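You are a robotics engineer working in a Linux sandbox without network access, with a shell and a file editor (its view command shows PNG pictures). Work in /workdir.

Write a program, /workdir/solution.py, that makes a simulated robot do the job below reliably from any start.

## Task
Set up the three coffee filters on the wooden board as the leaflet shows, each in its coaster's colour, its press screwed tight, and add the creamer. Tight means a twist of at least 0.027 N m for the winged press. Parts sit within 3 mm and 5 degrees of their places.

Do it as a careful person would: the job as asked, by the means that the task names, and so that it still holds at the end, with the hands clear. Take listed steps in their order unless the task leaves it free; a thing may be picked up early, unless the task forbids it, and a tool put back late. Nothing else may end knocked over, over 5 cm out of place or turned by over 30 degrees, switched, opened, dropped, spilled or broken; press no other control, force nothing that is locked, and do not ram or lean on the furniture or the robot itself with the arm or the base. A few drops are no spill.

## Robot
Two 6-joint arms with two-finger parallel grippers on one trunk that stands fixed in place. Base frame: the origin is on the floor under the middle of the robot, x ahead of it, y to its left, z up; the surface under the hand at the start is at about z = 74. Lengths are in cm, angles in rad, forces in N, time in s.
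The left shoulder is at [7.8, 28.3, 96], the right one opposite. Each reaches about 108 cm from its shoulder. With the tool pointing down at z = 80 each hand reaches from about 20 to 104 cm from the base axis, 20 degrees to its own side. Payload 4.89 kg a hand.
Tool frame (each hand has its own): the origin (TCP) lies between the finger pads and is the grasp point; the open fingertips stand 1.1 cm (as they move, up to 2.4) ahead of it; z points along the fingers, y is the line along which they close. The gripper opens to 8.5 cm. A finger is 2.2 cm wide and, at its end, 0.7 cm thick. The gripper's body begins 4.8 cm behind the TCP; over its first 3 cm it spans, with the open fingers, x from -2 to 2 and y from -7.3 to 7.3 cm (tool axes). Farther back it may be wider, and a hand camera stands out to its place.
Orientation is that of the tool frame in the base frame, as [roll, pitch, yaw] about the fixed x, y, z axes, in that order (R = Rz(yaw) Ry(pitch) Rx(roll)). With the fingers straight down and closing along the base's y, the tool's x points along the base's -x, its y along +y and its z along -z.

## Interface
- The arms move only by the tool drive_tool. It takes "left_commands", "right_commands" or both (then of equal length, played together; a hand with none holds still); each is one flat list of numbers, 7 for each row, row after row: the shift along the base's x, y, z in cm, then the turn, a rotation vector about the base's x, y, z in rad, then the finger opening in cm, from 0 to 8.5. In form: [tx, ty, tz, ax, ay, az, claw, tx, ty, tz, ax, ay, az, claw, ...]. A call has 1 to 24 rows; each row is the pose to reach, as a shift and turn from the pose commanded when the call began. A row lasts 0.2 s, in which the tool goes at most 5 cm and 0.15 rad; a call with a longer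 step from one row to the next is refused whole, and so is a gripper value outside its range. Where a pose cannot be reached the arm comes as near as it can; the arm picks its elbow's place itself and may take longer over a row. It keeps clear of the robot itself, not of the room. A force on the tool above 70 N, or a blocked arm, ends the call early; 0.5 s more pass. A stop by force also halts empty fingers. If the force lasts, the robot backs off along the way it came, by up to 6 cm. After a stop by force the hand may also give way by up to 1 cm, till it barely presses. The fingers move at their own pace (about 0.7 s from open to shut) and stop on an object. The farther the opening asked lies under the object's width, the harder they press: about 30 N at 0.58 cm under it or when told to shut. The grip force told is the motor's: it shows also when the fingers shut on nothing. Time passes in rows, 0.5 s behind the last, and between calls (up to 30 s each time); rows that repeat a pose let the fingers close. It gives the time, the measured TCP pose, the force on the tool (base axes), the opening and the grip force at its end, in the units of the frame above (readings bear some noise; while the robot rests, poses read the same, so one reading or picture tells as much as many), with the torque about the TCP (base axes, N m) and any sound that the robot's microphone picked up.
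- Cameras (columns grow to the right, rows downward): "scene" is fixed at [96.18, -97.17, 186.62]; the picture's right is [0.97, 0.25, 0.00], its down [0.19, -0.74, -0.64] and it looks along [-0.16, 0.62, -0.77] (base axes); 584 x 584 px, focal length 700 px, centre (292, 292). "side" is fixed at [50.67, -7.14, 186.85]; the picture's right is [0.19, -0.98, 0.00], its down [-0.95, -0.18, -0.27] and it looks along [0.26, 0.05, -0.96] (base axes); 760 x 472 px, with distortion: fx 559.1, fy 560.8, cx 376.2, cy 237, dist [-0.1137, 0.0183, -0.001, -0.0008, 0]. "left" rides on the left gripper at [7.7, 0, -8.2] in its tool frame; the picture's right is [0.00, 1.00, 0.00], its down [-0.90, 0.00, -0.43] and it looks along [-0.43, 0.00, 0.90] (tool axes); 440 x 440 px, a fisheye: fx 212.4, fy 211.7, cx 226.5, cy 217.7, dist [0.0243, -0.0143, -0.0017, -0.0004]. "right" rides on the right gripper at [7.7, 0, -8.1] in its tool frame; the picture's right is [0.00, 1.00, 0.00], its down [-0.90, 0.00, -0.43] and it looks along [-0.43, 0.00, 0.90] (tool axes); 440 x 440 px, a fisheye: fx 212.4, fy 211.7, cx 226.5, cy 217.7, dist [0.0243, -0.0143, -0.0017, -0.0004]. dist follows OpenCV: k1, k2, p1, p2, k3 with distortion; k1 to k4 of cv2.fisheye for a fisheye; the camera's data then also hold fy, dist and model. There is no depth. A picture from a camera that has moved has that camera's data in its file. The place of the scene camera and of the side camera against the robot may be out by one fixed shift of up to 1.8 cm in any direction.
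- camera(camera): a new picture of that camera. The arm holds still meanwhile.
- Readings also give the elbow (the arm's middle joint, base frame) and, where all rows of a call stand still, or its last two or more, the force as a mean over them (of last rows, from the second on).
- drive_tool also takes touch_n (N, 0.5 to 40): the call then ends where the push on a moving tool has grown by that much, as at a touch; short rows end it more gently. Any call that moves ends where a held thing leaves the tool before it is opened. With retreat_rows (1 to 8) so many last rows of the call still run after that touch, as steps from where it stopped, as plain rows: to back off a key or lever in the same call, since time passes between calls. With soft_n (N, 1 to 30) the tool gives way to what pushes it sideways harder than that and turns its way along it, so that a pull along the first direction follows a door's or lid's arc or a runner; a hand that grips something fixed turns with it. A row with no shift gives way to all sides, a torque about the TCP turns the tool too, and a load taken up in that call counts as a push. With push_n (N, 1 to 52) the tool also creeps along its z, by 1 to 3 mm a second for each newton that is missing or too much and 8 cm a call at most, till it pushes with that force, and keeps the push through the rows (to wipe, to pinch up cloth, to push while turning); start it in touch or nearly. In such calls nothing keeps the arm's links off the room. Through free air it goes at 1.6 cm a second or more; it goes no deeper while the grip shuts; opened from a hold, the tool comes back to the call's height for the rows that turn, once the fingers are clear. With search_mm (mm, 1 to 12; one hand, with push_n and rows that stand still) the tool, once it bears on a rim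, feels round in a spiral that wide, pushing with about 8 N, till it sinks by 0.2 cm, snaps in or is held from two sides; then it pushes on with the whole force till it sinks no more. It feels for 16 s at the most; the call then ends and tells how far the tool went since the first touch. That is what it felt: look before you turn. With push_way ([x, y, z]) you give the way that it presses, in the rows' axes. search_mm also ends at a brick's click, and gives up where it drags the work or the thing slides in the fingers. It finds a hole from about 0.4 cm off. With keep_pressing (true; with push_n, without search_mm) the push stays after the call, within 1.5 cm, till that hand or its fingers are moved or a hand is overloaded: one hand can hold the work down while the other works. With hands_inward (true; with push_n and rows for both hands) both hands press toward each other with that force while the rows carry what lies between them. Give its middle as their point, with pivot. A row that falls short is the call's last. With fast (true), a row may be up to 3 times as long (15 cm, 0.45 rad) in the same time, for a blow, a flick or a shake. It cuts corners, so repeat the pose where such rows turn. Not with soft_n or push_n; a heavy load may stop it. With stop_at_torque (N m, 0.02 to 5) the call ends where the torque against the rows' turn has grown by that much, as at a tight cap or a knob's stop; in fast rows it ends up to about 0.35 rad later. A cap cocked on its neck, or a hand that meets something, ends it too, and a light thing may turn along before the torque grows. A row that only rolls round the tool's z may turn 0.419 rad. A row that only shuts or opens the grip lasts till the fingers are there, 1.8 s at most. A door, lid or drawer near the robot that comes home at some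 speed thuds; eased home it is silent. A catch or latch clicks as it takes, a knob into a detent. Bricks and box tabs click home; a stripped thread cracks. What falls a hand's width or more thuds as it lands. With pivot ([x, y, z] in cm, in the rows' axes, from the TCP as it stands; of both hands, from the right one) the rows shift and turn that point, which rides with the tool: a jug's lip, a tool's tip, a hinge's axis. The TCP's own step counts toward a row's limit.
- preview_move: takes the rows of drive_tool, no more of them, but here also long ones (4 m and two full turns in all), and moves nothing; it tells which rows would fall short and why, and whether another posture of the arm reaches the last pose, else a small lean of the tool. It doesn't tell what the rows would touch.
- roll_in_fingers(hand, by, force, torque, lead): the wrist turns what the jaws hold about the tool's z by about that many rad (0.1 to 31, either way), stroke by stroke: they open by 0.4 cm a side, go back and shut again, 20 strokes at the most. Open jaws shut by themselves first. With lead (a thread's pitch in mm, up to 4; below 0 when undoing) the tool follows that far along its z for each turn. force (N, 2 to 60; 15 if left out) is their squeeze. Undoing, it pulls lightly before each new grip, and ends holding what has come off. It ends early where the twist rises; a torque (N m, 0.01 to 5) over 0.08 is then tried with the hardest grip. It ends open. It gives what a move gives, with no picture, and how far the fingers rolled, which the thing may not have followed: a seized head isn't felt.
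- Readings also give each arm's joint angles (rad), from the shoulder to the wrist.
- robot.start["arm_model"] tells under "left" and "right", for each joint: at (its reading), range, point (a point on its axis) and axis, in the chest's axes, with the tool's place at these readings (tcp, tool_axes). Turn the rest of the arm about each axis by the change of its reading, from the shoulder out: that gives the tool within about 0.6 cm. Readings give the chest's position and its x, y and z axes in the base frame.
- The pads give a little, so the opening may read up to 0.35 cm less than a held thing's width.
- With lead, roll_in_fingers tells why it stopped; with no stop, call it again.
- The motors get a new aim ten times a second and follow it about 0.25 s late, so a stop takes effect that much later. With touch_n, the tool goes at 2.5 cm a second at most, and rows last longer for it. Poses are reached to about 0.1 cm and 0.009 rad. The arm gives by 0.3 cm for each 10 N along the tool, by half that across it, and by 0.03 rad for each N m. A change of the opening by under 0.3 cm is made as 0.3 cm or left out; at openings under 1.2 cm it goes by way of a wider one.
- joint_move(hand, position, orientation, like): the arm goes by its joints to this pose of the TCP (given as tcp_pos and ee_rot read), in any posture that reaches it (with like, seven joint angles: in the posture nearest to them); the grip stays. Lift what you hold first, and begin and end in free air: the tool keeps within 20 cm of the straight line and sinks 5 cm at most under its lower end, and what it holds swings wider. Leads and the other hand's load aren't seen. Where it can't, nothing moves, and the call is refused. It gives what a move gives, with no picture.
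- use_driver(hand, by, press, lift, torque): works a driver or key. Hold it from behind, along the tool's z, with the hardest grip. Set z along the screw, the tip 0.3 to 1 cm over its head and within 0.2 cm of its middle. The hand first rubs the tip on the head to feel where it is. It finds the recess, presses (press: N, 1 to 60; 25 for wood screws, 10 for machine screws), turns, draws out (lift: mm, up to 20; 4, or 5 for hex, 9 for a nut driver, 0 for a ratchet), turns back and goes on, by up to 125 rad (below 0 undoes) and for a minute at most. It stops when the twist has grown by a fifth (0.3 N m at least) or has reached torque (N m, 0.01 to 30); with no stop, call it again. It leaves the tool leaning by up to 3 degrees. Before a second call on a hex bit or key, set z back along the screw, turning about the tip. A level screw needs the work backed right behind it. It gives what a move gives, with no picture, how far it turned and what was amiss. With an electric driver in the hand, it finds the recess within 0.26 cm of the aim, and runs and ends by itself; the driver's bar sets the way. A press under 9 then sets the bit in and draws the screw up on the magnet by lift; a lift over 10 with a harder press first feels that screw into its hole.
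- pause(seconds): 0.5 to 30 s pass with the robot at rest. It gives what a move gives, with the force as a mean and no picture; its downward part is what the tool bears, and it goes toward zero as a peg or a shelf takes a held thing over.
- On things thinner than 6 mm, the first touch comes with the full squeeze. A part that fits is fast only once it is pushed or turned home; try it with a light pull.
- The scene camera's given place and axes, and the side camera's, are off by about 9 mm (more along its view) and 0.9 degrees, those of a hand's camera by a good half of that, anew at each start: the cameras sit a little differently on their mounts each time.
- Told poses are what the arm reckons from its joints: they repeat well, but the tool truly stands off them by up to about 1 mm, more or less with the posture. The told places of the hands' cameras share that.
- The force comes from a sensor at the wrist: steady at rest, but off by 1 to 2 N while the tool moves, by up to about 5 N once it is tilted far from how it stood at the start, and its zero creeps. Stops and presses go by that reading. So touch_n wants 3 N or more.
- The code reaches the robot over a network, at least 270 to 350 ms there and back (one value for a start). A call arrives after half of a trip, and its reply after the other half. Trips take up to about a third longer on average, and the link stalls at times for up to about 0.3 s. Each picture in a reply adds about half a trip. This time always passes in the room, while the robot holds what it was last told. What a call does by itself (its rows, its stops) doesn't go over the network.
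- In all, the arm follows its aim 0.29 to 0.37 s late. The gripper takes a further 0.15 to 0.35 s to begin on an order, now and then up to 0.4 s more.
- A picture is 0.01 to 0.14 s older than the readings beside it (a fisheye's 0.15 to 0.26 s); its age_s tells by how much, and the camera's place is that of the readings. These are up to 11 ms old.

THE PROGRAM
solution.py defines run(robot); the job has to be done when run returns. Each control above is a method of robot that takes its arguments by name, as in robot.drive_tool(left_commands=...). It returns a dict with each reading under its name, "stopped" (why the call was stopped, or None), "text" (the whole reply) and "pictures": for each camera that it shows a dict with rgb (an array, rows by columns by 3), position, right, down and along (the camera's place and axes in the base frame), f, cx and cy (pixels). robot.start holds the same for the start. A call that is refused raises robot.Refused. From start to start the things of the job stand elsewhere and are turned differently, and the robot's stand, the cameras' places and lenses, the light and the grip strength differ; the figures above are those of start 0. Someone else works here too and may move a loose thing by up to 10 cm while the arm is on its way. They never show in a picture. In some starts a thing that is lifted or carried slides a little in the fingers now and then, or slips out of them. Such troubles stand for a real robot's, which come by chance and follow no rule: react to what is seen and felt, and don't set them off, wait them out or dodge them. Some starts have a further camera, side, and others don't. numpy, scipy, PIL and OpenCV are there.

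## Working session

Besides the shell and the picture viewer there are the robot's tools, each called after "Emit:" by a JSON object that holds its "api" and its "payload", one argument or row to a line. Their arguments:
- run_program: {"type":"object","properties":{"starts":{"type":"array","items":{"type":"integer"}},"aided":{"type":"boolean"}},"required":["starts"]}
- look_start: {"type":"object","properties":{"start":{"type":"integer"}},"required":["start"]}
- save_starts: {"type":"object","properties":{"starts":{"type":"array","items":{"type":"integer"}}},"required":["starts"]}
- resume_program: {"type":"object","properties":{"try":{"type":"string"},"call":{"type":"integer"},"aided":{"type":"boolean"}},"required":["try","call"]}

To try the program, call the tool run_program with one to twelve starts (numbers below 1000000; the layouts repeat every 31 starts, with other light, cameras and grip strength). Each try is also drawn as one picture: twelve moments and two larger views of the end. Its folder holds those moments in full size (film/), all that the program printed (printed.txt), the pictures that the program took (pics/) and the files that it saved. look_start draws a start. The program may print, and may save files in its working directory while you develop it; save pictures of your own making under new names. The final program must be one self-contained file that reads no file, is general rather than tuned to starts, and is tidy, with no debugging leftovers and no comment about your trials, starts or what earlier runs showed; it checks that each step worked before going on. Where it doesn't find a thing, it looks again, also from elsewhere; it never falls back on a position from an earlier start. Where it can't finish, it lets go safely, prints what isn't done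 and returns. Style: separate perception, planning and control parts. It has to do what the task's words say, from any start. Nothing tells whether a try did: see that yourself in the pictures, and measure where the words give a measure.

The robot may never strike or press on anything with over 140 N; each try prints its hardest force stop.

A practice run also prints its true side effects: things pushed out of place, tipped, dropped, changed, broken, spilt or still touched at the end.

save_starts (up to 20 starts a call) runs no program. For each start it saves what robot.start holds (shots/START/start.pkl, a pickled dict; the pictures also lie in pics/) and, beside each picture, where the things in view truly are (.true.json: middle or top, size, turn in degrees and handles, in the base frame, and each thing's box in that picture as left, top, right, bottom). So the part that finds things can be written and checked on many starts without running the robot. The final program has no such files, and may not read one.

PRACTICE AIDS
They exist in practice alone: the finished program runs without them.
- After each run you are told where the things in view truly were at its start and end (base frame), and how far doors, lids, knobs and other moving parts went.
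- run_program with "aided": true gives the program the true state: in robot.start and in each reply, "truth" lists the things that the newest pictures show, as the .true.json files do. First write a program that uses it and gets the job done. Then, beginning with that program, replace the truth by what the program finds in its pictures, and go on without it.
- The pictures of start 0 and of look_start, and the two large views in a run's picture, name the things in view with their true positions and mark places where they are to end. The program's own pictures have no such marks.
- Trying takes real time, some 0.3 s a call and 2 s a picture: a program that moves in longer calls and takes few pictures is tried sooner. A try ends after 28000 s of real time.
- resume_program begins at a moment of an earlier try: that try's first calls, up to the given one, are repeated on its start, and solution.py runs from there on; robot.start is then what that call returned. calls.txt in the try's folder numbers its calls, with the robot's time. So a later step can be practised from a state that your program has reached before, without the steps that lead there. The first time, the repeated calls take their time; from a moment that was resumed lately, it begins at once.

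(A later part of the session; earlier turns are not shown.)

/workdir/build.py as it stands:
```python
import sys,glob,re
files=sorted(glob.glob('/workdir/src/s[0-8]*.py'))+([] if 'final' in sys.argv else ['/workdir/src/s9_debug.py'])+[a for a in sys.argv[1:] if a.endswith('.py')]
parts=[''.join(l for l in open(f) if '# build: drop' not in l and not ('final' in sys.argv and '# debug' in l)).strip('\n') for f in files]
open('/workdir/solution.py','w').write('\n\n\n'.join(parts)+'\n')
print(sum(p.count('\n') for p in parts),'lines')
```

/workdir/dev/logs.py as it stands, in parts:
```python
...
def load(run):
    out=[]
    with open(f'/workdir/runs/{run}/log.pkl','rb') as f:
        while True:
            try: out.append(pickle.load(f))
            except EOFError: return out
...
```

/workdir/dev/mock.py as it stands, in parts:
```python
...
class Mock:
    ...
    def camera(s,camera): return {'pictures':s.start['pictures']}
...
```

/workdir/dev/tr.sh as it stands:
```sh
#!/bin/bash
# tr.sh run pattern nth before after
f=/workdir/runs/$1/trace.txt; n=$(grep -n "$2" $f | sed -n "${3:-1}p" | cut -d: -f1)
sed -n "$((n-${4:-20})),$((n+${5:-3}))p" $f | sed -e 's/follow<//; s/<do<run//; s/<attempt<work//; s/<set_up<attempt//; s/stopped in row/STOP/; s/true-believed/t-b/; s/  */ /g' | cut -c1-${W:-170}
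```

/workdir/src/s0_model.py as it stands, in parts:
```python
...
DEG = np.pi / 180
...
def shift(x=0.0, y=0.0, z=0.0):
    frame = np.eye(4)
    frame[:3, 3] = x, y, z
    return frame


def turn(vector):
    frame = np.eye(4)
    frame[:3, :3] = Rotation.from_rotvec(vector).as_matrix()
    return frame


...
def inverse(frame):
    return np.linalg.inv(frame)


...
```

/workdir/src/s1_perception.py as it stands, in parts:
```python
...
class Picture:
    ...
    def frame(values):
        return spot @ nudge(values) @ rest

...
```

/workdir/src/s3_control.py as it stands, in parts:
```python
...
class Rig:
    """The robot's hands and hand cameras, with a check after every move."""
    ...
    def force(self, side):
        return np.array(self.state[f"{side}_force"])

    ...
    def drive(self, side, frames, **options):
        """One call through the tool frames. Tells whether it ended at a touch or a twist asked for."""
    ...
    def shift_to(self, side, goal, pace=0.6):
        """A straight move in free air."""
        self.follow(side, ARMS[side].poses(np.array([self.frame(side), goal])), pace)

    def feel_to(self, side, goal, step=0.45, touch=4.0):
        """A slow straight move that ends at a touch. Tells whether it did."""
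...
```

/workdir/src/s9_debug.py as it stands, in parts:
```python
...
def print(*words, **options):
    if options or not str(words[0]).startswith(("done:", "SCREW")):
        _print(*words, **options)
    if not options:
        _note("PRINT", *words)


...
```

View /workdir/tmp/a.png

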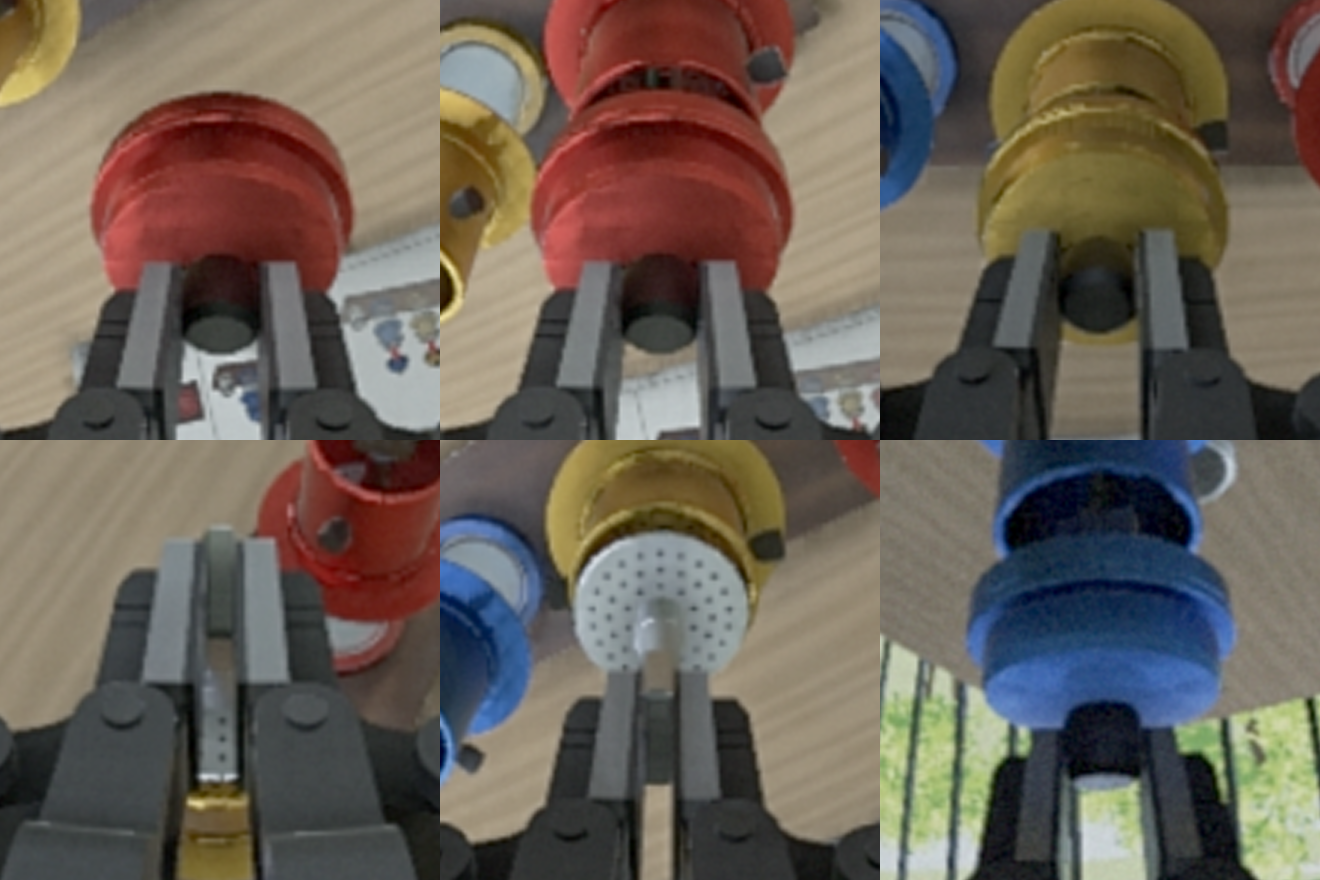

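```bash
cd /workdir && cp -r src tmp/src_015 && cat > tmp/exp_lid.py <<'EOF'
def run(robot):
    np.set_printoptions(suppress=True, linewidth=200, precision=2)
    rig = Rig(robot); side = "right"; rig.opening[side] = 0.8
    rng = np.random.default_rng(1)
    t0 = rig.frame(side)
    base = shift(0.1, 0, -2.1) @ t0      # foot at rim level, centred
    def truth():
        t = robot.camera(camera=side)["truth"]
        return [(x["name"][4:], x["centre"], x["tilt"]) for x in t if x["name"] in ("red phin lid", "red brewing cup")]
    for n in range(44):
        e = rng.uniform(-0.2, 0.2, 2)
        tool = shift(*e) @ base
        rig.drive(side, [shift(z=0.5) @ tool] * 4)
        f0, m0 = rig.force(side), np.array(rig.state["right_torque"])
        touched = rig.feel_to(side, shift(z=-1.2) @ tool, 0.25, 3.0)
        d = (rig.frame(side) - base)[:3, 3]
        print(n, "cmd", e, "at", d, "IN" if d[2] < -0.4 else "  ", "F", rig.force(side) - f0, "M", np.array(rig.state["right_torque"]) - m0, truth() if n % 6 == 0 else "")
        rig.drive(side, [shift(z=0.5 - d[2]) @ rig.frame(side)] * 2)
EOF
python3 build.py final tmp/exp_lid.py
```

```text
1966 lines
```

Emit:
{"api": "resume_program", "payload": {
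  "try": "015_start2",
  "call": 596,
  "aided": true
}}

```text
start 2: the program ran to its end; ended at 1463 s after 140 calls; force stops 0; side effects: phin lid0 is still touched; picture: runs/016_start2/film.png
truly, at the start (base frame, cm): short glass middle [83.2, 31.3, 77.8], turned -61.0 degrees; red drip plate middle [91.1, -3.0, 74.9], turned -100.0 degrees; red brewing cup middle [97.2, -45.8, 76.7], turned 158.0 degrees; red phin lid middle [72.4, 22.5, 75.9], turned 112.0 degrees; short glass middle [86.0, 22.0, 77.8], turned -9.0 degrees; gold drip plate middle [90.4, -17.7, 74.9], turned -41.0 degrees; gold brewing cup middle [84.8, -43.7, 76.7], turned -73.0 degrees; gold phin lid middle [76.5, 44.1, 75.9], turned 53.0 degrees; short glass middle [56.8, 14.1, 77.8], turned -179.0 degrees; blue drip plate middle [91.7, 8.5, 74.9], turned -70.0 degrees; blue brewing cup middle [90.1, -30.3, 76.7], turned -32.0 degrees; blue phin lid middle [64.5, 34.4, 75.9], turned 99.0 degrees; china creamer middle [63.6, 23.2, 76.5], turned 89.0 degrees; winged press middle [75.7, -32.8, 75.6], turned 163.0 degrees; winged press middle [65.0, -29.5, 75.6], turned 67.0 degrees; winged press middle [58.8, -41.3, 75.6], turned 1.0 degrees
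truly, at the end (base frame, cm): short glass middle [73.1, -10.5, 79.6], turned -141.0 degrees; red drip plate middle [73.2, 10.6, 83.6], turned -58.0 degrees; red brewing cup middle [73.2, 10.7, 86.3], turned -92.0 degrees; red phin lid middle [73.4, 10.4, 91.6], turned 79.0 degrees; short glass middle [73.1, 0.0, 79.6], turned -57.0 degrees; gold drip plate middle [73.2, 0.0, 83.6], turned -53.0 degrees; gold brewing cup middle [73.1, 0.0, 86.3], turned -88.0 degrees; gold phin lid middle [76.5, 44.1, 75.9], turned 53.0 degrees; short glass middle [73.1, 10.6, 79.6], turned -153.0 degrees; blue drip plate middle [73.2, -10.5, 83.6], turned 169.0 degrees; blue brewing cup middle [73.3, -10.5, 86.3], turned -92.0 degrees; blue phin lid middle [64.5, 34.4, 75.9], turned 99.0 degrees; china creamer middle [73.0, -18.0, 78.3], turned 14.0 degrees; winged press middle [73.1, 0.0, 87.4], turned -12.0 degrees; winged press middle [73.3, -10.5, 87.4], turned -169.0 degrees; winged press middle [73.2, 10.7, 87.4], turned -166.0 degrees
0), ('phin lid', [73.1, 10.5, 91.0], 0)]
19 cmd [-0.02 -0.18] at [ 0.   -0.17 -0.05]    F [ 0.1 -0.4  1.7] M [ 0.1  -0.01  0.02] 
20 cmd [0.06 0.14] at [ 0.1   0.13 -0.75] IN F [0.1 0.  1.1] M [0.   0.04 0.01] 
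21 cmd [ 0.04 -0.1 ] at [ 0.06 -0.06 -0.07]    F [-0.2 -0.6  0.8] M [ 0.09 -0.04  0.04] 
22 cmd [0.14 0.  ] at [ 0.18 -0.03 -0.06]    F [0.  0.2 1.4] M [-0.01  0.    0.  ] 
23 cmd [0.  0.1] at [ 0.02  0.11 -0.04]    F [-0.7 -0.2  0.8] M [ 0.   -0.12  0.03] 
24 cmd [-0.14  0.13] at [-0.09  0.13 -0.1 ]    F [-0.4 -0.1  0.2] M [ 0.01 -0.05  0.02] [('brewing cup', [73.2, 10.7, 86.3], 0), ('phin lid', [73.2, 10.6, 91.0], 1)]
25 cmd [0.07 0.11] at [ 0.05  0.14 -0.08]    F [0.2 0.  0.4] M [0.01 0.05 0.  ] 
26 cmd [-0.12  0.12] at [-0.1   0.11 -0.01]    F [-0.3 -0.2  0.7] M [ 0.05 -0.01  0.03] 
27 cmd [-0.12 -0.17] at [-0.13 -0.17 -0.07]    F [0.3 0.1 0.2] M [-0.03 -0.01 -0.01] 
28 cmd [0.14 0.14] at [ 0.16  0.18 -0.15]    F [0.8 0.6 0.3] M [-0.09  0.13 -0.02] 
29 cmd [ 0.15 -0.01] at [ 0.19 -0.02 -0.1 ]    F [0.2 0.4 0.8] M [-0.05  0.05  0.01] 
30 cmd [-0.09 -0.2 ] at [-0.11 -0.18 -0.  ]    F [0.1 0.1 0. ] M [-0.03  0.02  0.  ] [('brewing cup', [73.2, 10.7, 86.3], 0), ('phin lid', [73.1, 10.3, 91.1], 2)]
31 cmd [0.06 0.09] at [ 0.05  0.05 -0.77] IN F [-0.6 -0.1  0.6] M [ 0.02 -0.03  0.01] 
32 cmd [ 0.13 -0.09] at [ 0.12 -0.06 -0.13]    F [-0.4 -0.5  0.9] M [ 0.09 -0.05  0.04] 
33 cmd [-0.11  0.06] at [-0.12  0.08 -0.08]    F [ 0.4 -0.7  1.3] M [0.11 0.   0.03] 
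34 cmd [0.12 0.19] at [ 0.12  0.14 -0.15]    F [-0.4  0.3  1.6] M [-0.01  0.    0.01] 
35 cmd [-0.14 -0.01] at [-0.09  0.03 -0.09]    F [-0.3  0.3  1.4] M [ 0.05 -0.05  0.03] 
36 cmd [ 0.16 -0.03] at [ 0.17 -0.03 -0.11]    F [-0.1  0.   1. ] M [ 0.03 -0.07  0.01] [('brewing cup', [73.2, 10.7, 86.3], 0), ('phin lid', [73.4, 10.5, 91.0], 0)]
37 cmd [ 0.04 -0.19] at [ 0.08 -0.2  -0.09]    F [-0.1 -0.1  1.4] M [ 0.04 -0.03  0.02] 
38 cmd [0.07 0.17] at [ 0.01  0.15 -0.1 ]    F [0.4 0.  1.3] M [0.02 0.09 0.01] 
39 cmd [0.13 0.15] at [ 0.12  0.18 -0.13]    F [ 0.4 -0.2  1.5] M [0.07 0.06 0.02] 
40 cmd [ 0.06 -0.1 ] at [ 0.08 -0.12 -0.09]    F [ 0.3 -0.8  1.5] M [0.12 0.05 0.02] 
41 cmd [ 0.11 -0.12] at [ 0.17 -0.12 -0.11]    F [0.2 0.2 2. ] M [0.03 0.05 0.  ] 
42 cmd [ 0.13 -0.17] at [ 0.11 -0.19 -0.1 ]    F [-0.2  0.4  1.1] M [-0.05 -0.05  0.02] [('brewing cup', [73.2, 10.7, 86.3], 0), ('phin lid', [73.3, 10.3, 91.0], 0)]
43 cmd [ 0.13 -0.13] at [ 0.15 -0.1  -0.12]    F [0.2 0.  1.4] M [0.03 0.03 0.02]
```

```bash
cd /workdir && head -20 runs/016_start2/printed.txt | cut -c1-190
```

```text
0 cmd [0.   0.18] at [-0.02  0.17 -0.04]    F [0.1 0.3 1.1] M [-0.04  0.01 -0.01] [('brewing cup', [73.2, 10.4, 86.3], 0), ('phin lid', [73.2, 10.6, 91.0], 0)]
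1 cmd [-0.14  0.18] at [-0.14  0.15 -0.09]    F [-1.  -0.2 -0.2] M [ 0.01 -0.13  0.03] 
2 cmd [-0.08 -0.03] at [-0.09  0.02 -0.07]    F [ 0.  -0.4  0.7] M [ 0.09 -0.01  0.01] 
3 cmd [ 0.13 -0.04] at [ 0.11 -0.04 -0.05]    F [ 0.2 -0.2  1.7] M [0.09 0.   0.02] 
4 cmd [ 0.02 -0.19] at [ 0.02 -0.16 -0.01]    F [0.  0.4 1.6] M [ 0.   -0.04  0.01] 
5 cmd [0.1  0.02] at [ 0.1   0.03 -0.05]    F [0.1 0.  1.6] M [0.03 0.02 0.  ] 
6 cmd [-0.07  0.12] at [-0.1   0.09 -0.72] IN F [-0.5 -0.4  1.4] M [ 0.04 -0.06  0.02] [('brewing cup', [73.1, 10.6, 86.3], 0), ('phin lid', [73.1, 10.6, 90.3], 1)]
7 cmd [-0.08 -0.02] at [-0.04  0.   -0.04]    F [ 0.1 -0.1  1.2] M [ 0.05 -0.07  0.03] 
8 cmd [-0.15 -0.04] at [-0.1  -0.02 -0.04]    F [0.4 0.5 1.6] M [-0.01  0.    0.  ] 
9 cmd [-0.12 -0.1 ] at [-0.11 -0.09 -0.03]    F [-0.1  0.   1.6] M [-0.01 -0.04  0.01] 
10 cmd [ 0.1  -0.09] at [ 0.11 -0.05 -0.05]    F [0.3 0.2 1.5] M [-0.04  0.03 -0.01] 
11 cmd [-0.01  0.19] at [ 0.06  0.19 -0.73] IN F [-0.5  0.2  1.3] M [-0.01 -0.03  0.02] 
12 cmd [0.18 0.09] at [ 0.15  0.09 -0.13]    F [-0.5  0.5  0.3] M [-0.07 -0.05  0.01] [('brewing cup', [73.1, 10.7, 86.3], 0), ('phin lid', [73.4, 10.6, 91.0], 2)]
13 cmd [ 0.02 -0.09] at [ 0.02 -0.09 -0.03]    F [0.  0.  1.2] M [ 0.05 -0.02  0.03] 
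14 cmd [-0.14  0.19] at [-0.13  0.19 -0.01]    F [0.1 0.3 0.6] M [-0.02  0.04  0.  ] 
15 cmd [ 0.01 -0.15] at [ 0.02 -0.1  -0.03]    F [-0.2 -0.2  1.8] M [ 0.04 -0.05  0.02] 
16 cmd [0.05 0.11] at [ 0.09  0.04 -0.06]    F [0.2 0.2 1.5] M [-0.01  0.02  0.01] 
17 cmd [0.05 0.17] at [ 0.13  0.16 -0.74] IN F [0.  0.3 1.1] M [-0.02  0.02  0.  ] 
18 cmd [-0.18  0.01] at [-0.12  0.03 -0.04]    F [-0.2 -0.4  1.2] M [ 0.07 -0.11  0.04] [('brewing cup', [73.2, 10.7, 86.3], 0), ('phin lid', [73.1, 10.5, 91.0], 0)]
19 cmd [-0.02 -0.18] at [ 0.   -0.17 -0.05]    F [ 0.1 -0.4  1.7] M [ 0.1  -0.01  0.02] 
```

```bash
cd /workdir && cat > tmp/exp_lid.py <<'EOF'
def run(robot):
    np.set_printoptions(suppress=True, linewidth=200, precision=2)
    rig = Rig(robot); side = "right"; rig.opening[side] = 0.8
    rng = np.random.default_rng(1)
    t0 = rig.frame(side)
    held = inverse(t0) @ shift(73.1, 10.5, 91.15)
    def truth():
        t = robot.camera(camera=side)["truth"]
        return [(x["name"][4:7], x["centre"], x["tilt"]) for x in t if x["name"] in ("red phin lid", "red brewing cup", "red drip plate")]
    for n in range(20):
        e = rng.uniform(-0.2, 0.2, 2)
        way = (-30, 150, 60, 150)[n % 4]
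        rim = shift(73.15 + e[0], 10.5 + e[1], 89.05)
        def tool(offset, height, tilt):
            return rim @ turn(Z * way * DEG) @ shift(offset, 0, height) @ turn(Y * tilt * DEG) @ turn(-Z * way * DEG) @ inverse(held)
        rig.shift_to(side, tool(0.4, 1.2, 12), 0.5)
        log = []
        for stage in ((0.4, 0.25, 12), (-0.2, 0.15, 12), (-0.2, -0.35, 2), (0, -0.45, 0), (0, -1.3, 0)):
            touched = rig.feel_to(side, tool(*stage), 0.2, 3.0)
            log.append(round((rig.frame(side) @ held)[2, 3] - 89.05, 2))
            if touched:
                break
        print(n, e, way, [float(v) for v in log], truth())
        rig.shift_to(side, tool(0, 1.2, 0), 0.3)
EOF
python3 build.py final tmp/exp_lid.py; cd dev; python3 -c "
from loads import *
L=load('015_start2')
print({t['name']:t['centre'] for r in L[:12] for t in r['truth'] if 'coaster' in t['name'] or 'board' in t['name']}); print(L[100]['board'])"
```

```text
1972 lines
{}
[[ 1.    0.    0.   73.16]
 [-0.    1.    0.   -0.05]
 [ 0.    0.    1.   74.  ]
 [ 0.    0.    0.    1.  ]]
```

Emit:
{"api": "resume_program", "payload": {
  "try": "015_start2",
  "call": 596,
  "aided": true
}}

```text
start 2: the program ran to its end; ended at 1503 s after 153 calls; force stops 0; side effects: phin lid0 is still touched; picture: runs/017_start2/film.png
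truly, at the start (base frame, cm): short glass middle [83.2, 31.3, 77.8], turned -61.0 degrees; red drip plate middle [91.1, -3.0, 74.9], turned -100.0 degrees; red brewing cup middle [97.2, -45.8, 76.7], turned 158.0 degrees; red phin lid middle [72.4, 22.5, 75.9], turned 112.0 degrees; short glass middle [86.0, 22.0, 77.8], turned -9.0 degrees; gold drip plate middle [90.4, -17.7, 74.9], turned -41.0 degrees; gold brewing cup middle [84.8, -43.7, 76.7], turned -73.0 degrees; gold phin lid middle [76.5, 44.1, 75.9], turned 53.0 degrees; short glass middle [56.8, 14.1, 77.8], turned -179.0 degrees; blue drip plate middle [91.7, 8.5, 74.9], turned -70.0 degrees; blue brewing cup middle [90.1, -30.3, 76.7], turned -32.0 degrees; blue phin lid middle [64.5, 34.4, 75.9], turned 99.0 degrees; china creamer middle [63.6, 23.2, 76.5], turned 89.0 degrees; winged press middle [75.7, -32.8, 75.6], turned 163.0 degrees; winged press middle [65.0, -29.5, 75.6], turned 67.0 degrees; winged press middle [58.8, -41.3, 75.6], turned 1.0 degrees
truly, at the end (base frame, cm): short glass middle [73.1, -10.5, 79.6], turned -141.0 degrees; red drip plate middle [73.1, 10.5, 83.6], turned -64.0 degrees; red brewing cup middle [73.1, 10.5, 86.3], turned -101.0 degrees; red phin lid middle [73.0, 10.4, 92.2], turned 79.0 degrees; short glass middle [73.1, 0.0, 79.6], turned -57.0 degrees; gold drip plate middle [73.2, 0.0, 83.6], turned -53.0 degrees; gold brewing cup middle [73.1, 0.0, 86.3], turned -88.0 degrees; gold phin lid middle [76.5, 44.1, 75.9], turned 53.0 degrees; short glass middle [73.1, 10.5, 79.6], turned -153.0 degrees; blue drip plate middle [73.2, -10.5, 83.6], turned 169.0 degrees; blue brewing cup middle [73.3, -10.5, 86.3], turned -92.0 degrees; blue phin lid middle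 [64.5, 34.4, 75.9], turned 99.0 degrees; china creamer middle [73.0, -18.0, 78.3], turned 14.0 degrees; winged press middle [73.1, 0.0, 87.4], turned -12.0 degrees; winged press middle [73.3, -10.5, 87.4], turned -169.0 degrees; winged press middle [73.1, 10.5, 87.4], turned -176.0 degrees
8, 0.17, -0.42, -0.38, -0.73] [('dri', [73.2, 10.5, 83.6], 0), ('bre', [73.3, 10.5, 86.3], 0), ('phi', [73.3, 10.5, 90.3], 0)]
4 [ 0.02 -0.19] -30 [0.2, 0.2, -0.31, -0.44, -0.74] [('dri', [73.1, 10.4, 83.6], 0), ('bre', [73.1, 10.4, 86.3], 0), ('phi', [73.2, 10.3, 90.3], 0)]
5 [0.1  0.02] 150 [0.23, 0.13, -0.3, -0.47, -0.76] [('dri', [73.2, 10.5, 83.6], 0), ('bre', [73.2, 10.4, 86.3], 0), ('phi', [73.3, 10.5, 90.3], 0)]
6 [-0.07  0.12] 60 [0.32, 0.16, -0.36, -0.39, -0.51] [('dri', [73.1, 10.4, 83.6], 0), ('bre', [73.2, 10.4, 86.3], 0), ('phi', [73.2, 10.6, 90.6], 3)]
7 [-0.08 -0.02] 150 [0.29, 0.05, -0.36, -0.43, -0.76] [('dri', [73.1, 10.5, 83.6], 0), ('bre', [73.1, 10.4, 86.3], 0), ('phi', [73.0, 10.5, 90.3], 1)]
8 [-0.15 -0.04] -30 [0.25, 0.14, -0.35, -0.38, -0.76] [('dri', [73.1, 10.4, 83.6], 0), ('bre', [73.0, 10.4, 86.3], 0), ('phi', [73.1, 10.5, 90.3], 1)]
9 [-0.12 -0.1 ] 150 [0.27, 0.13, -0.31, -0.51, -0.77] [('dri', [73.1, 10.5, 83.6], 0), ('bre', [73.1, 10.4, 86.3], 0), ('phi', [73.1, 10.4, 90.3], 0)]
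10 [ 0.1  -0.09] 60 [0.29, 0.14, -0.35, -0.48, -0.49] [('dri', [73.1, 10.5, 83.6], 0), ('bre', [73.1, 10.5, 86.4], 3), ('phi', [73.2, 10.5, 90.6], 2)]
11 [-0.01  0.19] 150 [0.23, 0.12, -0.09] [('dri', [73.1, 10.5, 83.6], 0), ('bre', [73.2, 10.5, 86.3], 0), ('phi', [73.0, 10.7, 91.0], 3)]
12 [0.18 0.09] -30 [0.24, 0.17, -0.3, -0.51, -0.62] [('dri', [73.0, 10.7, 83.6], 0), ('bre', [73.1, 10.7, 86.3], 0), ('phi', [73.3, 10.7, 90.5], 4)]
13 [ 0.02 -0.09] 150 [0.29, 0.15, -0.33, -0.51, -0.77] [('dri', [73.2, 10.4, 83.6], 0), ('bre', [73.2, 10.4, 86.3], 1), ('phi', [73.2, 10.3, 90.3], 1)]
14 [-0.14  0.19] 60 [0.2, 0.21, -0.29, -0.41] [('dri', [73.1, 10.5, 83.6], 0), ('bre', [73.1, 10.5, 86.3], 1), ('phi', [73.0, 10.6, 90.7], 3)]
15 [ 0.01 -0.15] 150 [0.22, 0.15, -0.34, -0.43, -0.79] [('dri', [73.2, 10.4, 83.6], 0), ('bre', [73.2, 10.4, 86.3], 1), ('phi', [73.1, 10.4, 90.3], 1)]
16 [0.05 0.11] -30 [0.31, 0.09, -0.27, -0.5, -0.79] [('dri', [73.1, 10.6, 83.6], 0), ('bre', [73.2, 10.6, 86.3], 0), ('phi', [73.3, 10.6, 90.3], 1)]
17 [0.05 0.17] 150 [0.21, 0.19, -0.36, -0.46, -0.79] [('dri', [73.2, 10.6, 83.6], 0), ('bre', [73.3, 10.6, 86.3], 0), ('phi', [73.2, 10.7, 90.3], 1)]
18 [-0.18  0.01] 60 [0.25, 0.11, -0.28, -0.44, -0.82] [('dri', [73.0, 10.6, 83.6], 0), ('bre', [73.1, 10.6, 86.3], 0), ('phi', [73.0, 10.5, 90.3], 0)]
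19 [-0.02 -0.18] 150 [0.26, 0.23, -0.15] [('dri', [73.2, 10.5, 83.6], 0), ('bre', [73.3, 10.4, 86.3], 0), ('phi', [73.1, 10.3, 91.0], 1)]
```

```bash
cd /workdir && head -4 runs/017_start2/printed.txt | cut -c1-220; python3 - <<'EOF'
import json,glob
for f in sorted(glob.glob('/workdir/shots/2/*.true.json')+glob.glob('/workdir/shots/2/pics/*.true.json'))[:1]:
    d=json.load(open(f)); print(f); print(str(d)[:1500])
EOF
ls start0 start0/pics; grep -o '"name": "[^"]*"' start0/pics/000_scene.true.json 2>/dev/null | sort | uniq -c
```

```text
0 [0.   0.18] -30 [0.29, 0.19, 0.11] [('dri', [73.0, 10.6, 83.6], 0), ('bre', [73.0, 10.7, 86.3], 0), ('phi', [73.3, 10.6, 91.1], 9)]
1 [-0.14  0.18] 150 [0.13, 0.24, -0.38, -0.51, -0.73] [('dri', [73.2, 10.6, 83.6], 0), ('bre', [73.1, 10.6, 86.3], 0), ('phi', [73.0, 10.7, 90.3], 1)]
2 [-0.08 -0.03] 60 [0.24, 0.13, -0.32, -0.51, -0.71] [('dri', [73.1, 10.5, 83.6], 0), ('bre', [73.1, 10.4, 86.3], 0), ('phi', [73.1, 10.5, 90.3], 1)]
3 [ 0.13 -0.04] 150 [0.18, 0.17, -0.42, -0.38, -0.73] [('dri', [73.2, 10.5, 83.6], 0), ('bre', [73.3, 10.5, 86.3], 0), ('phi', [73.3, 10.5, 90.3], 0)]
/workdir/shots/2/pics/000_left.true.json
{'time_s': 0.0, 'things': [{'name': 'short glass', 'centre': [83.2, 31.3, 77.8], 'size': [5.7, 5.7, 7.5], 'yaw': -61.0, 'tilt': 0, 'foot_top_z': [74.0, 81.5], 'box': [253, 260, 290, 307]}, {'name': 'red drip plate', 'centre': [91.1, -3.0, 74.9], 'size': [8.2, 8.2, 1.9], 'yaw': -100.0, 'tilt': 0, 'foot_top_z': [74.0, 75.9], 'box': [100, 279, 125, 303]}, {'name': 'red brewing cup', 'centre': [97.2, -45.8, 76.7], 'size': [7.0, 5.1, 5.5], 'yaw': 158.0, 'tilt': 0, 'foot_top_z': [74.0, 79.5], 'box': [9, 275, 33, 305]}, {'name': 'red phin lid', 'centre': [72.4, 22.5, 75.9], 'size': [5.8, 5.8, 3.9], 'yaw': 112.0, 'tilt': 0, 'foot_top_z':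 [74.0, 77.9], 'box': [206, 206, 239, 240]}, {'name': 'short glass', 'centre': [86.0, 22.0, 77.8], 'size': [5.7, 5.7, 7.5], 'yaw': -9.0, 'tilt': 0, 'foot_top_z': [74.0, 81.5], 'box': [202, 271, 235, 317]}, {'name': 'gold drip plate', 'centre': [90.4, -17.7, 74.9], 'size': [8.2, 8.2, 1.9], 'yaw': -41.0, 'tilt': 0, 'foot_top_z': [74.0, 75.9], 'box': [57, 269, 84, 296]}, {'name': 'gold brewing cup', 'centre': [84.8, -43.7, 76.7], 'size': [7.0, 5.1, 5.5], 'yaw': -73.0, 'tilt': 0, 'foot_top_z': [74.0, 79.5], 'box': [-4, 246, 19, 276]}, {'name': 'gold phin lid', 'centre': [76.5, 44.1, 75.9], 'size': [5.8, 5.8, 3.9], 'yaw': 53.0, 'tilt': 0, 'foot_top_z': [74.0, 77.9], 'box': [318, 228, 346, 257]}, {'name': 'short glass', 'centre': [56.8, 14.1, 77.8], 'size': [5.7, 5.7, 7.5], 'yaw': -179.0, 'tilt': 0, 'foot_top_z': [74.0, 81.5], 'box': [128, 108, 184, 159]}, 
start0:
pics

start0/pics:
000_left.json
000_left.png
000_right.json
000_right.png
000_scene.json
000_scene.png
000_side.json
000_side.png
```

```bash
cd /workdir && cat > tmp/exp_lid.py <<'EOF'
def run(robot):
    np.set_printoptions(suppress=True, linewidth=200, precision=2)
    rig = Rig(robot); side = "right"; rig.opening[side] = 0.8
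    rng = np.random.default_rng(1)
    t0 = rig.frame(side)
    held = inverse(t0) @ shift(73.1, 10.5, 91.15)
    def truth():
        t = robot.camera(camera=side)["truth"]
        return [(x["name"][4:7], x["centre"], x["tilt"]) for x in t if x["name"] in ("red phin lid", "red brewing cup")]
    out = []
    for n in range(24):
        e = rng.uniform(-0.2, 0.2, 2) * 1.15
        way = (-30, 150)[n % 2]
        rim = shift(73.15 + e[0], 10.5 + e[1], 89.05)
        def tool(offset, height, tilt):
            return rim @ turn(Z * way * DEG) @ shift(2.6 + offset, 0, height) @ turn(Y * tilt * DEG) @ shift(-2.6, 0, -0.55) @ turn(-Z * way * DEG) @ inverse(held)
        rig.shift_to(side, tool(0.6, 1.2, 17), 0.5)
        log = []
        for stage in ((0.6, 0, 17), (-0.12, 0, 17), (-0.12, 0, 0), (0, -0.7, 0)):
            touched = rig.feel_to(side, tool(*stage), 0.2, 3.0)
            log.append(round((rig.frame(side) @ held)[2, 3] - 89.05, 2))
            if touched:
                break
        print(n, e, way, [float(v) for v in log], truth())
        rig.shift_to(side, tool(0, 1.7, 0), 0.3)
EOF
python3 build.py final tmp/exp_lid.py
```

```text
1973 lines
```

Emit:
{"api": "resume_program", "payload": {
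  "try": "015_start2",
  "call": 596,
  "aided": true
}}

```text
start 2: the program ran to its end; ended at 1559 s after 164 calls; force stops 0; side effects: phin lid0 is still touched; picture: runs/018_start2/film.png
truly, at the start (base frame, cm): short glass middle [83.2, 31.3, 77.8], turned -61.0 degrees; red drip plate middle [91.1, -3.0, 74.9], turned -100.0 degrees; red brewing cup middle [97.2, -45.8, 76.7], turned 158.0 degrees; red phin lid middle [72.4, 22.5, 75.9], turned 112.0 degrees; short glass middle [86.0, 22.0, 77.8], turned -9.0 degrees; gold drip plate middle [90.4, -17.7, 74.9], turned -41.0 degrees; gold brewing cup middle [84.8, -43.7, 76.7], turned -73.0 degrees; gold phin lid middle [76.5, 44.1, 75.9], turned 53.0 degrees; short glass middle [56.8, 14.1, 77.8], turned -179.0 degrees; blue drip plate middle [91.7, 8.5, 74.9], turned -70.0 degrees; blue brewing cup middle [90.1, -30.3, 76.7], turned -32.0 degrees; blue phin lid middle [64.5, 34.4, 75.9], turned 99.0 degrees; china creamer middle [63.6, 23.2, 76.5], turned 89.0 degrees; winged press middle [75.7, -32.8, 75.6], turned 163.0 degrees; winged press middle [65.0, -29.5, 75.6], turned 67.0 degrees; winged press middle [58.8, -41.3, 75.6], turned 1.0 degrees
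truly, at the end (base frame, cm): short glass middle [73.1, -10.5, 79.6], turned -141.0 degrees; red drip plate middle [73.2, 10.5, 83.6], turned -65.0 degrees; red brewing cup middle [73.3, 10.5, 86.3], turned -102.0 degrees; red phin lid middle [73.1, 10.5, 92.2], turned 79.0 degrees; short glass middle [73.1, 0.0, 79.6], turned -57.0 degrees; gold drip plate middle [73.2, 0.0, 83.6], turned -53.0 degrees; gold brewing cup middle [73.1, 0.0, 86.3], turned -88.0 degrees; gold phin lid middle [76.5, 44.1, 75.9], turned 53.0 degrees; short glass middle [73.1, 10.5, 79.6], turned -153.0 degrees; blue drip plate middle [73.2, -10.5, 83.6], turned 169.0 degrees; blue brewing cup middle [73.3, -10.5, 86.3], turned -92.0 degrees; blue phin lid middle [64.5, 34.4, 75.9], turned 99.0 degrees; china creamer middle [73.0, -18.0, 78.3], turned 14.0 degrees; winged press middle [73.1, 0.0, 87.4], turned -12.0 degrees; winged press middle [73.3, -10.5, 87.4], turned -169.0 degrees; winged press middle [73.3, 10.5, 87.4], turned -177.0 degrees
7, -0.74] [('bre', [73.1, 10.7, 86.3], 0), ('phi', [73.1, 10.7, 90.3], 0)]
2 [-0.09 -0.04] -30 [0.22, 0.26, -0.07] [('bre', [73.1, 10.5, 86.3], 0), ('phi', [73.3, 10.4, 90.9], 9)]
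3 [ 0.15 -0.04] 150 [0.18, 0.27, -0.57, -0.73] [('bre', [73.3, 10.5, 86.3], 0), ('phi', [73.4, 10.4, 90.3], 0)]
4 [ 0.02 -0.22] -30 [0.24, 0.27, -0.25] [('bre', [73.0, 10.4, 86.3], 0), ('phi', [73.3, 10.2, 90.8], 8)]
5 [0.12 0.02] 150 [0.16, 0.23, -0.51, -0.74] [('bre', [73.3, 10.5, 86.3], 0), ('phi', [73.3, 10.4, 90.3], 0)]
6 [-0.08  0.13] -30 [0.26, 0.23, -0.5, -0.74] [('bre', [73.0, 10.7, 86.3], 0), ('phi', [73.0, 10.7, 90.3], 1)]
7 [-0.09 -0.02] 150 [0.2, 0.23, -0.57, -0.75] [('bre', [73.2, 10.5, 86.3], 0), ('phi', [73.2, 10.4, 90.3], 0)]
8 [-0.17 -0.04] -30 [0.28, 0.2, -0.49, -0.77] [('bre', [73.0, 10.6, 86.3], 0), ('phi', [73.0, 10.5, 90.3], 0)]
9 [-0.14 -0.11] 150 [0.16, 0.26, -0.55, -0.74] [('bre', [73.1, 10.4, 86.3], 0), ('phi', [73.1, 10.3, 90.3], 0)]
10 [ 0.12 -0.1 ] -30 [0.25, 0.25, -0.57, -0.77] [('bre', [73.2, 10.4, 86.3], 0), ('phi', [73.3, 10.5, 90.3], 0)]
11 [-0.01  0.22] 150 [0.2, 0.21, -0.08] [('bre', [73.3, 10.5, 86.3], 0), ('phi', [72.8, 10.9, 91.0], 11)]
12 [0.21 0.1 ] -30 [0.23, 0.24, -0.49, -0.75] [('bre', [73.2, 10.5, 86.3], 0), ('phi', [73.3, 10.6, 90.3], 1)]
13 [ 0.02 -0.1 ] 150 [0.2, 0.33, -0.6, -0.75] [('bre', [73.2, 10.4, 86.3], 0), ('phi', [73.3, 10.4, 90.3], 0)]
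14 [-0.16  0.22] -30 [0.19, 0.22, -0.48, -0.55] [('bre', [73.0, 10.6, 86.3], 0), ('phi', [72.9, 10.7, 90.5], 0)]
15 [ 0.01 -0.18] 150 [0.26, 0.19, -0.52] [('bre', [73.2, 10.4, 86.3], 0), ('phi', [73.2, 10.3, 90.6], 2)]
16 [0.06 0.13] -30 [0.3, 0.21, -0.46, -0.75] [('bre', [73.0, 10.7, 86.3], 0), ('phi', [73.1, 10.7, 90.3], 0)]
17 [0.05 0.19] 150 [0.25, 0.22, -0.5, -0.76] [('bre', [73.2, 10.5, 86.3], 0), ('phi', [73.3, 10.7, 90.3], 0)]
18 [-0.21  0.01] -30 [0.3, 0.2, -0.54, -0.75] [('bre', [72.9, 10.6, 86.3], 0), ('phi', [72.9, 10.6, 90.3], 0)]
19 [-0.02 -0.2 ] 150 [0.22, 0.24, -0.55, -0.77] [('bre', [73.2, 10.4, 86.3], 0), ('phi', [73.2, 10.3, 90.3], 0)]
20 [0.07 0.16] -30 [0.2, 0.21, -0.5, -0.75] [('bre', [73.1, 10.7, 86.3], 0), ('phi', [73.1, 10.8, 90.3], 0)]
21 [ 0.04 -0.11] 150 [0.25, 0.23, -0.54, -0.75] [('bre', [73.2, 10.4, 86.3], 0), ('phi', [73.3, 10.3, 90.3], 0)]
22 [0.16 0.  ] -30 [0.26, 0.22, -0.57, -0.76] [('bre', [73.2, 10.5, 86.3], 0), ('phi', [73.3, 10.6, 90.3], 0)]
23 [0.01 0.12] 150 [0.19, 0.25, -0.52, -0.77] [('bre', [73.3, 10.5, 86.3], 0), ('phi', [73.3, 10.6, 90.3], 0)]
```

```bash
cd /workdir && head -8 runs/018_start2/printed.txt | cut -c1-200
```

```text
0 [0.01 0.21] -30 [0.27, 0.23, -0.53, -0.73] [('bre', [73.0, 10.7, 86.3], 0), ('phi', [73.1, 10.8, 90.3], 0)]
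1 [-0.16  0.21] 150 [0.29, 0.16, -0.57, -0.74] [('bre', [73.1, 10.7, 86.3], 0), ('phi', [73.1, 10.7, 90.3], 0)]
2 [-0.09 -0.04] -30 [0.22, 0.26, -0.07] [('bre', [73.1, 10.5, 86.3], 0), ('phi', [73.3, 10.4, 90.9], 9)]
3 [ 0.15 -0.04] 150 [0.18, 0.27, -0.57, -0.73] [('bre', [73.3, 10.5, 86.3], 0), ('phi', [73.4, 10.4, 90.3], 0)]
4 [ 0.02 -0.22] -30 [0.24, 0.27, -0.25] [('bre', [73.0, 10.4, 86.3], 0), ('phi', [73.3, 10.2, 90.8], 8)]
5 [0.12 0.02] 150 [0.16, 0.23, -0.51, -0.74] [('bre', [73.3, 10.5, 86.3], 0), ('phi', [73.3, 10.4, 90.3], 0)]
6 [-0.08  0.13] -30 [0.26, 0.23, -0.5, -0.74] [('bre', [73.0, 10.7, 86.3], 0), ('phi', [73.0, 10.7, 90.3], 1)]
7 [-0.09 -0.02] 150 [0.2, 0.23, -0.57, -0.75] [('bre', [73.2, 10.5, 86.3], 0), ('phi', [73.2, 10.4, 90.3], 0)]
```

```bash
cd /workdir && W=150 dev/tr.sh 015_start2 "no clear way" 1 9 3; echo; W=150 dev/tr.sh 015_start4 "fell short" 1 22 14
```

```text
[ 305 641.7] PRINT SCREW 88 0.06 22.0
[ 306 643.7] R 2 {'push_n': 14.0} [73.2 10.45 91.4 ] [12. 0. 0.] w 0.0 0.59 41.6 F [ 0.2 -0.1 14.2] Tz 0.06 spin<wind<align<tighten
[ 307 643.7] LOOK 82 right knobs<align<tighten<attempt
[ 307 643.7] TRUTH knobs red cup t-b [0.06 0.05 0. ] true [73.2, 10.5, 86.3] tilt 0 / 0.0 yaw -93.0 / -90
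[ 307 643.7] TRUTH knobs press t-b [ 0.06 0.05 -1. ] true [73.2, 10.5, 87.4] tilt 0 / 0.0 yaw -167.0 / 15
[ 308 646.4] R 1 [73.2 10.45 91.41] [12. 0. 0.] w 1.8 1.8 0.0 F [ 0.7 -0.6 0.1] Tz 0.01 open_to<let_go<tighten<attempt
[ 309 648.3] R 5 [73.18 10.47 93.35] [12. 0. 0.] w 1.8 1.8 0.1 F [ 0.3 -0.3 -0.2] Tz 0.01 spin<let_go<tighten<attempt
[ 309 648.3] PRINT done: screwing the red filter's press tight
[ 310 653.7] R 17 [ 42. -25.03 103.01] [ 0. -1. -0.] w 1.8 1.8 0.0 F [ 1. -0.1 -0.2] Tz 0.0 go<use<pick
[ 310 653.7] PRINT trouble with the press of the gold filter: there is no clear way
[ 311 657.6] L 6 [42.91 24.98 93.01] [-0. -0. -0.] w 7.16 7.16 0.1 F [0.1 0.2 0.3] Tz 0.01 go<look_at<circle_round
[ 312 659.1] L 1 [42.91 24.98 93.02] [ 0. -0. -0.] w 8.5 8.51 0.0 F [-0.1 0.3 0.6] Tz 0.01 open_to<look_at<circle_round<recover
[ 313 659.1] LOOK 83 left look_at<circle_round<recover<attempt

[ 493 1045.5] R 19 [ 73.07 -27.05 98.1 ] [-105. 1. -0.] w 0.0 0.6 34.0 F [ 0.1 0.1 -0.2] Tz -0.01 go<bring<set_up
[ 494 1045.5] LOOK 126 right bring<set_up
[ 494 1045.5] LOAD moved [-0.04 0.05 0.03] [-0. -0.3 0. ]
[ 494 1045.5] TRUTH load press t-b [-0.02 0.12 0.12] true [73.1, -26.9, 94.4] tilt 0 / 0.5 yaw -105.0 / 75
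[ 494 1045.5] STACK blue cup {} [ 0.03 -0.02 -0.01] support 0.68
[ 494 1045.5] TRUTH stack blue cup t-b [-0.1 -0.01 0.01] true [73.2, -20.5, 86.3] tilt 0 / 0.0 yaw 62.0 / -120
[ 495 1049.0] R 9 [ 73.25 -20.54 96.64] [-105. -1. -0.] w 0.0 0.6 34.0 F [ 0.2 0.4 -0.3] Tz -0.01 go<bring<set_up
[ 496 1049.0] LOOK 127 right bring<set_up
[ 496 1049.0] LOAD moved [0.08 0.02 0.01] [-0. 0.3 0. ]
[ 496 1049.0] TRUTH load press t-b [-0.06 -0.01 0.09] true [73.3, -20.4, 92.9] tilt 1 / 0.8 yaw -105.0 / 75
[ 497 1051.6] R 4 [ 73.21 -20.64 96.1 ] [-106. 1. -0.] w 0.0 0.6 34.3 F [ 0.1 0.4 -0.1] Tz -0.01 shift_to<bring<set_up
[ 498 1056.6] R 20 {'touch_n': 3.0} [ 73.22 -20.54 91.43] [-106. 0. -0.] w 0.0 0.6 34.7 F [0.1 0.1 0.9] Tz 0.01 feel_to<bring
[ 498 1056.6] PRINT trouble with the press of the blue filter: nothing bore the part where it should stand
[ 499 1059.0] R 7 [ 73.21 -20.56 95.84] [-106. 0. -0.] w 0.0 0.6 34.5 F [ 0.2 0.6 -1. ] Tz -0.04 shift_to<put_down<recover
[ 500 1059.0] LOOK 128 right put_down<recover
[ 500 1059.0] LOAD moved [ 1.07 -0.01 -0.11] [-0. 8.7 -0. ]
[ 500 1059.0] TRUTH load press t-b [-0.26 -0.6 0.02] true [73.2, -20.4, 92.1] tilt 0 / 8.7 yaw -105.0 / 75
[ 501 1065.2] R 21 [ 53.24 -10.12 82.1 ] [-60. 9. -0.] w 0.0 0.6 34.6 F [-0.2 -1.3 9.7] Tz 0.01 go<bring<put_aside
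[ 502 1065.2] LOOK 129 right bring<put_aside<put_down<recover
[ 502 1065.2] LOAD moved [-0.01 -0. -0.06] [-0. 0.2 -0. ]
[ 502 1065.2] TRUTH load press t-b [ 0.22 -0.61 0.08] true [53.4, -10.5, 78.4] tilt 8 / 0.5 yaw -60.0 / 120
[ 503 1067.6] R 4 [ 53.5 -10.32 81.83] [-61. 10. 0.] w 0.0 0.6 34.5 F [ 2.2 -7.4 30.1] Tz -0.02 shift_to<bring<put_aside
[ 503 1067.6] PRINT trouble with clearing up: the arm fell short of a pose
[ 504 1070.1] R 7 [ 53.06 -10.23 84.96] [-60. 9. -0.] w 0.0 0.6 35.0 F [ 0.4 -0.1 -1. ] Tz -0.02 shift_to<put_down<recover
[ 504 1070.1] PRINT trouble with clearing up: the arm fell short of a pose
[ 505 1072.5] R 7 [ 53.12 -10.23 89.41] [-60. 9. -0.] w 0.0 0.6 34.0 F [ 0.2 -0.5 -1.1] Tz -0.02 shift_to<put_down<recover
[ 506 1072.5] LOOK 130 right put_down<recover
[ 506 1072.5] LOAD moved [ 0.32 -0. -0.03] [ 0. 1.3 -0. ]
[ 506 1072.5] TRUTH load press t-b [ 0.29 -0.69 0.2 ] true [53.2, -10.5, 85.8] tilt 3 / 1.3 yaw -60.0 / 120
[ 507 1076.1] R 9 [53.19 -4.26 81.86] [-75. 10. -0.] w 0.0 0.6 34.4 F [ 0.1 -0.7 6.1] Tz 0.0 go<bring<put_aside
[ 508 1076.1] LOOK 131 right bring<put_aside<put_down<recover
[ 508 1076.1] LOAD moved [0. 0. 0.] [-0. -0. 0.]
[ 508 1076.1] TRUTH load press t-b [ 0.08 -0.71 0.26] true [53.2, -4.6, 78.3] tilt 5 / 0.1 yaw -75.0 / 105
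[ 509 1078.5] R 4 [53.26 -4.28 81.78] [-76. 10. 0.] w 0.0 0.6 34.9 F [ 0. -3.3 22.7] Tz -0.02 shift_to<bring<put_aside
[ 510 1079.9] R 10 {'touch_n': 3.0} [53.21 -4.31 81.71] [-76. 10. 0.] w 0.0 0.6 34.4 F [ 0.2 0.2 -0.2] Tz -0.01 STOP 3 (right hand): feel_to<bring<put
[ 511 1081.8] R 4 [53.08 -4.34 81.7 ] [-75. 10. -1.] w 0.0 0.6 34.3 F [ 0.7 -0.4 2.7] Tz -0.03 shift_to<bring<put_aside
[ 512 1081.8] LOOK 132 right bring<put_aside<put_down<recover
```

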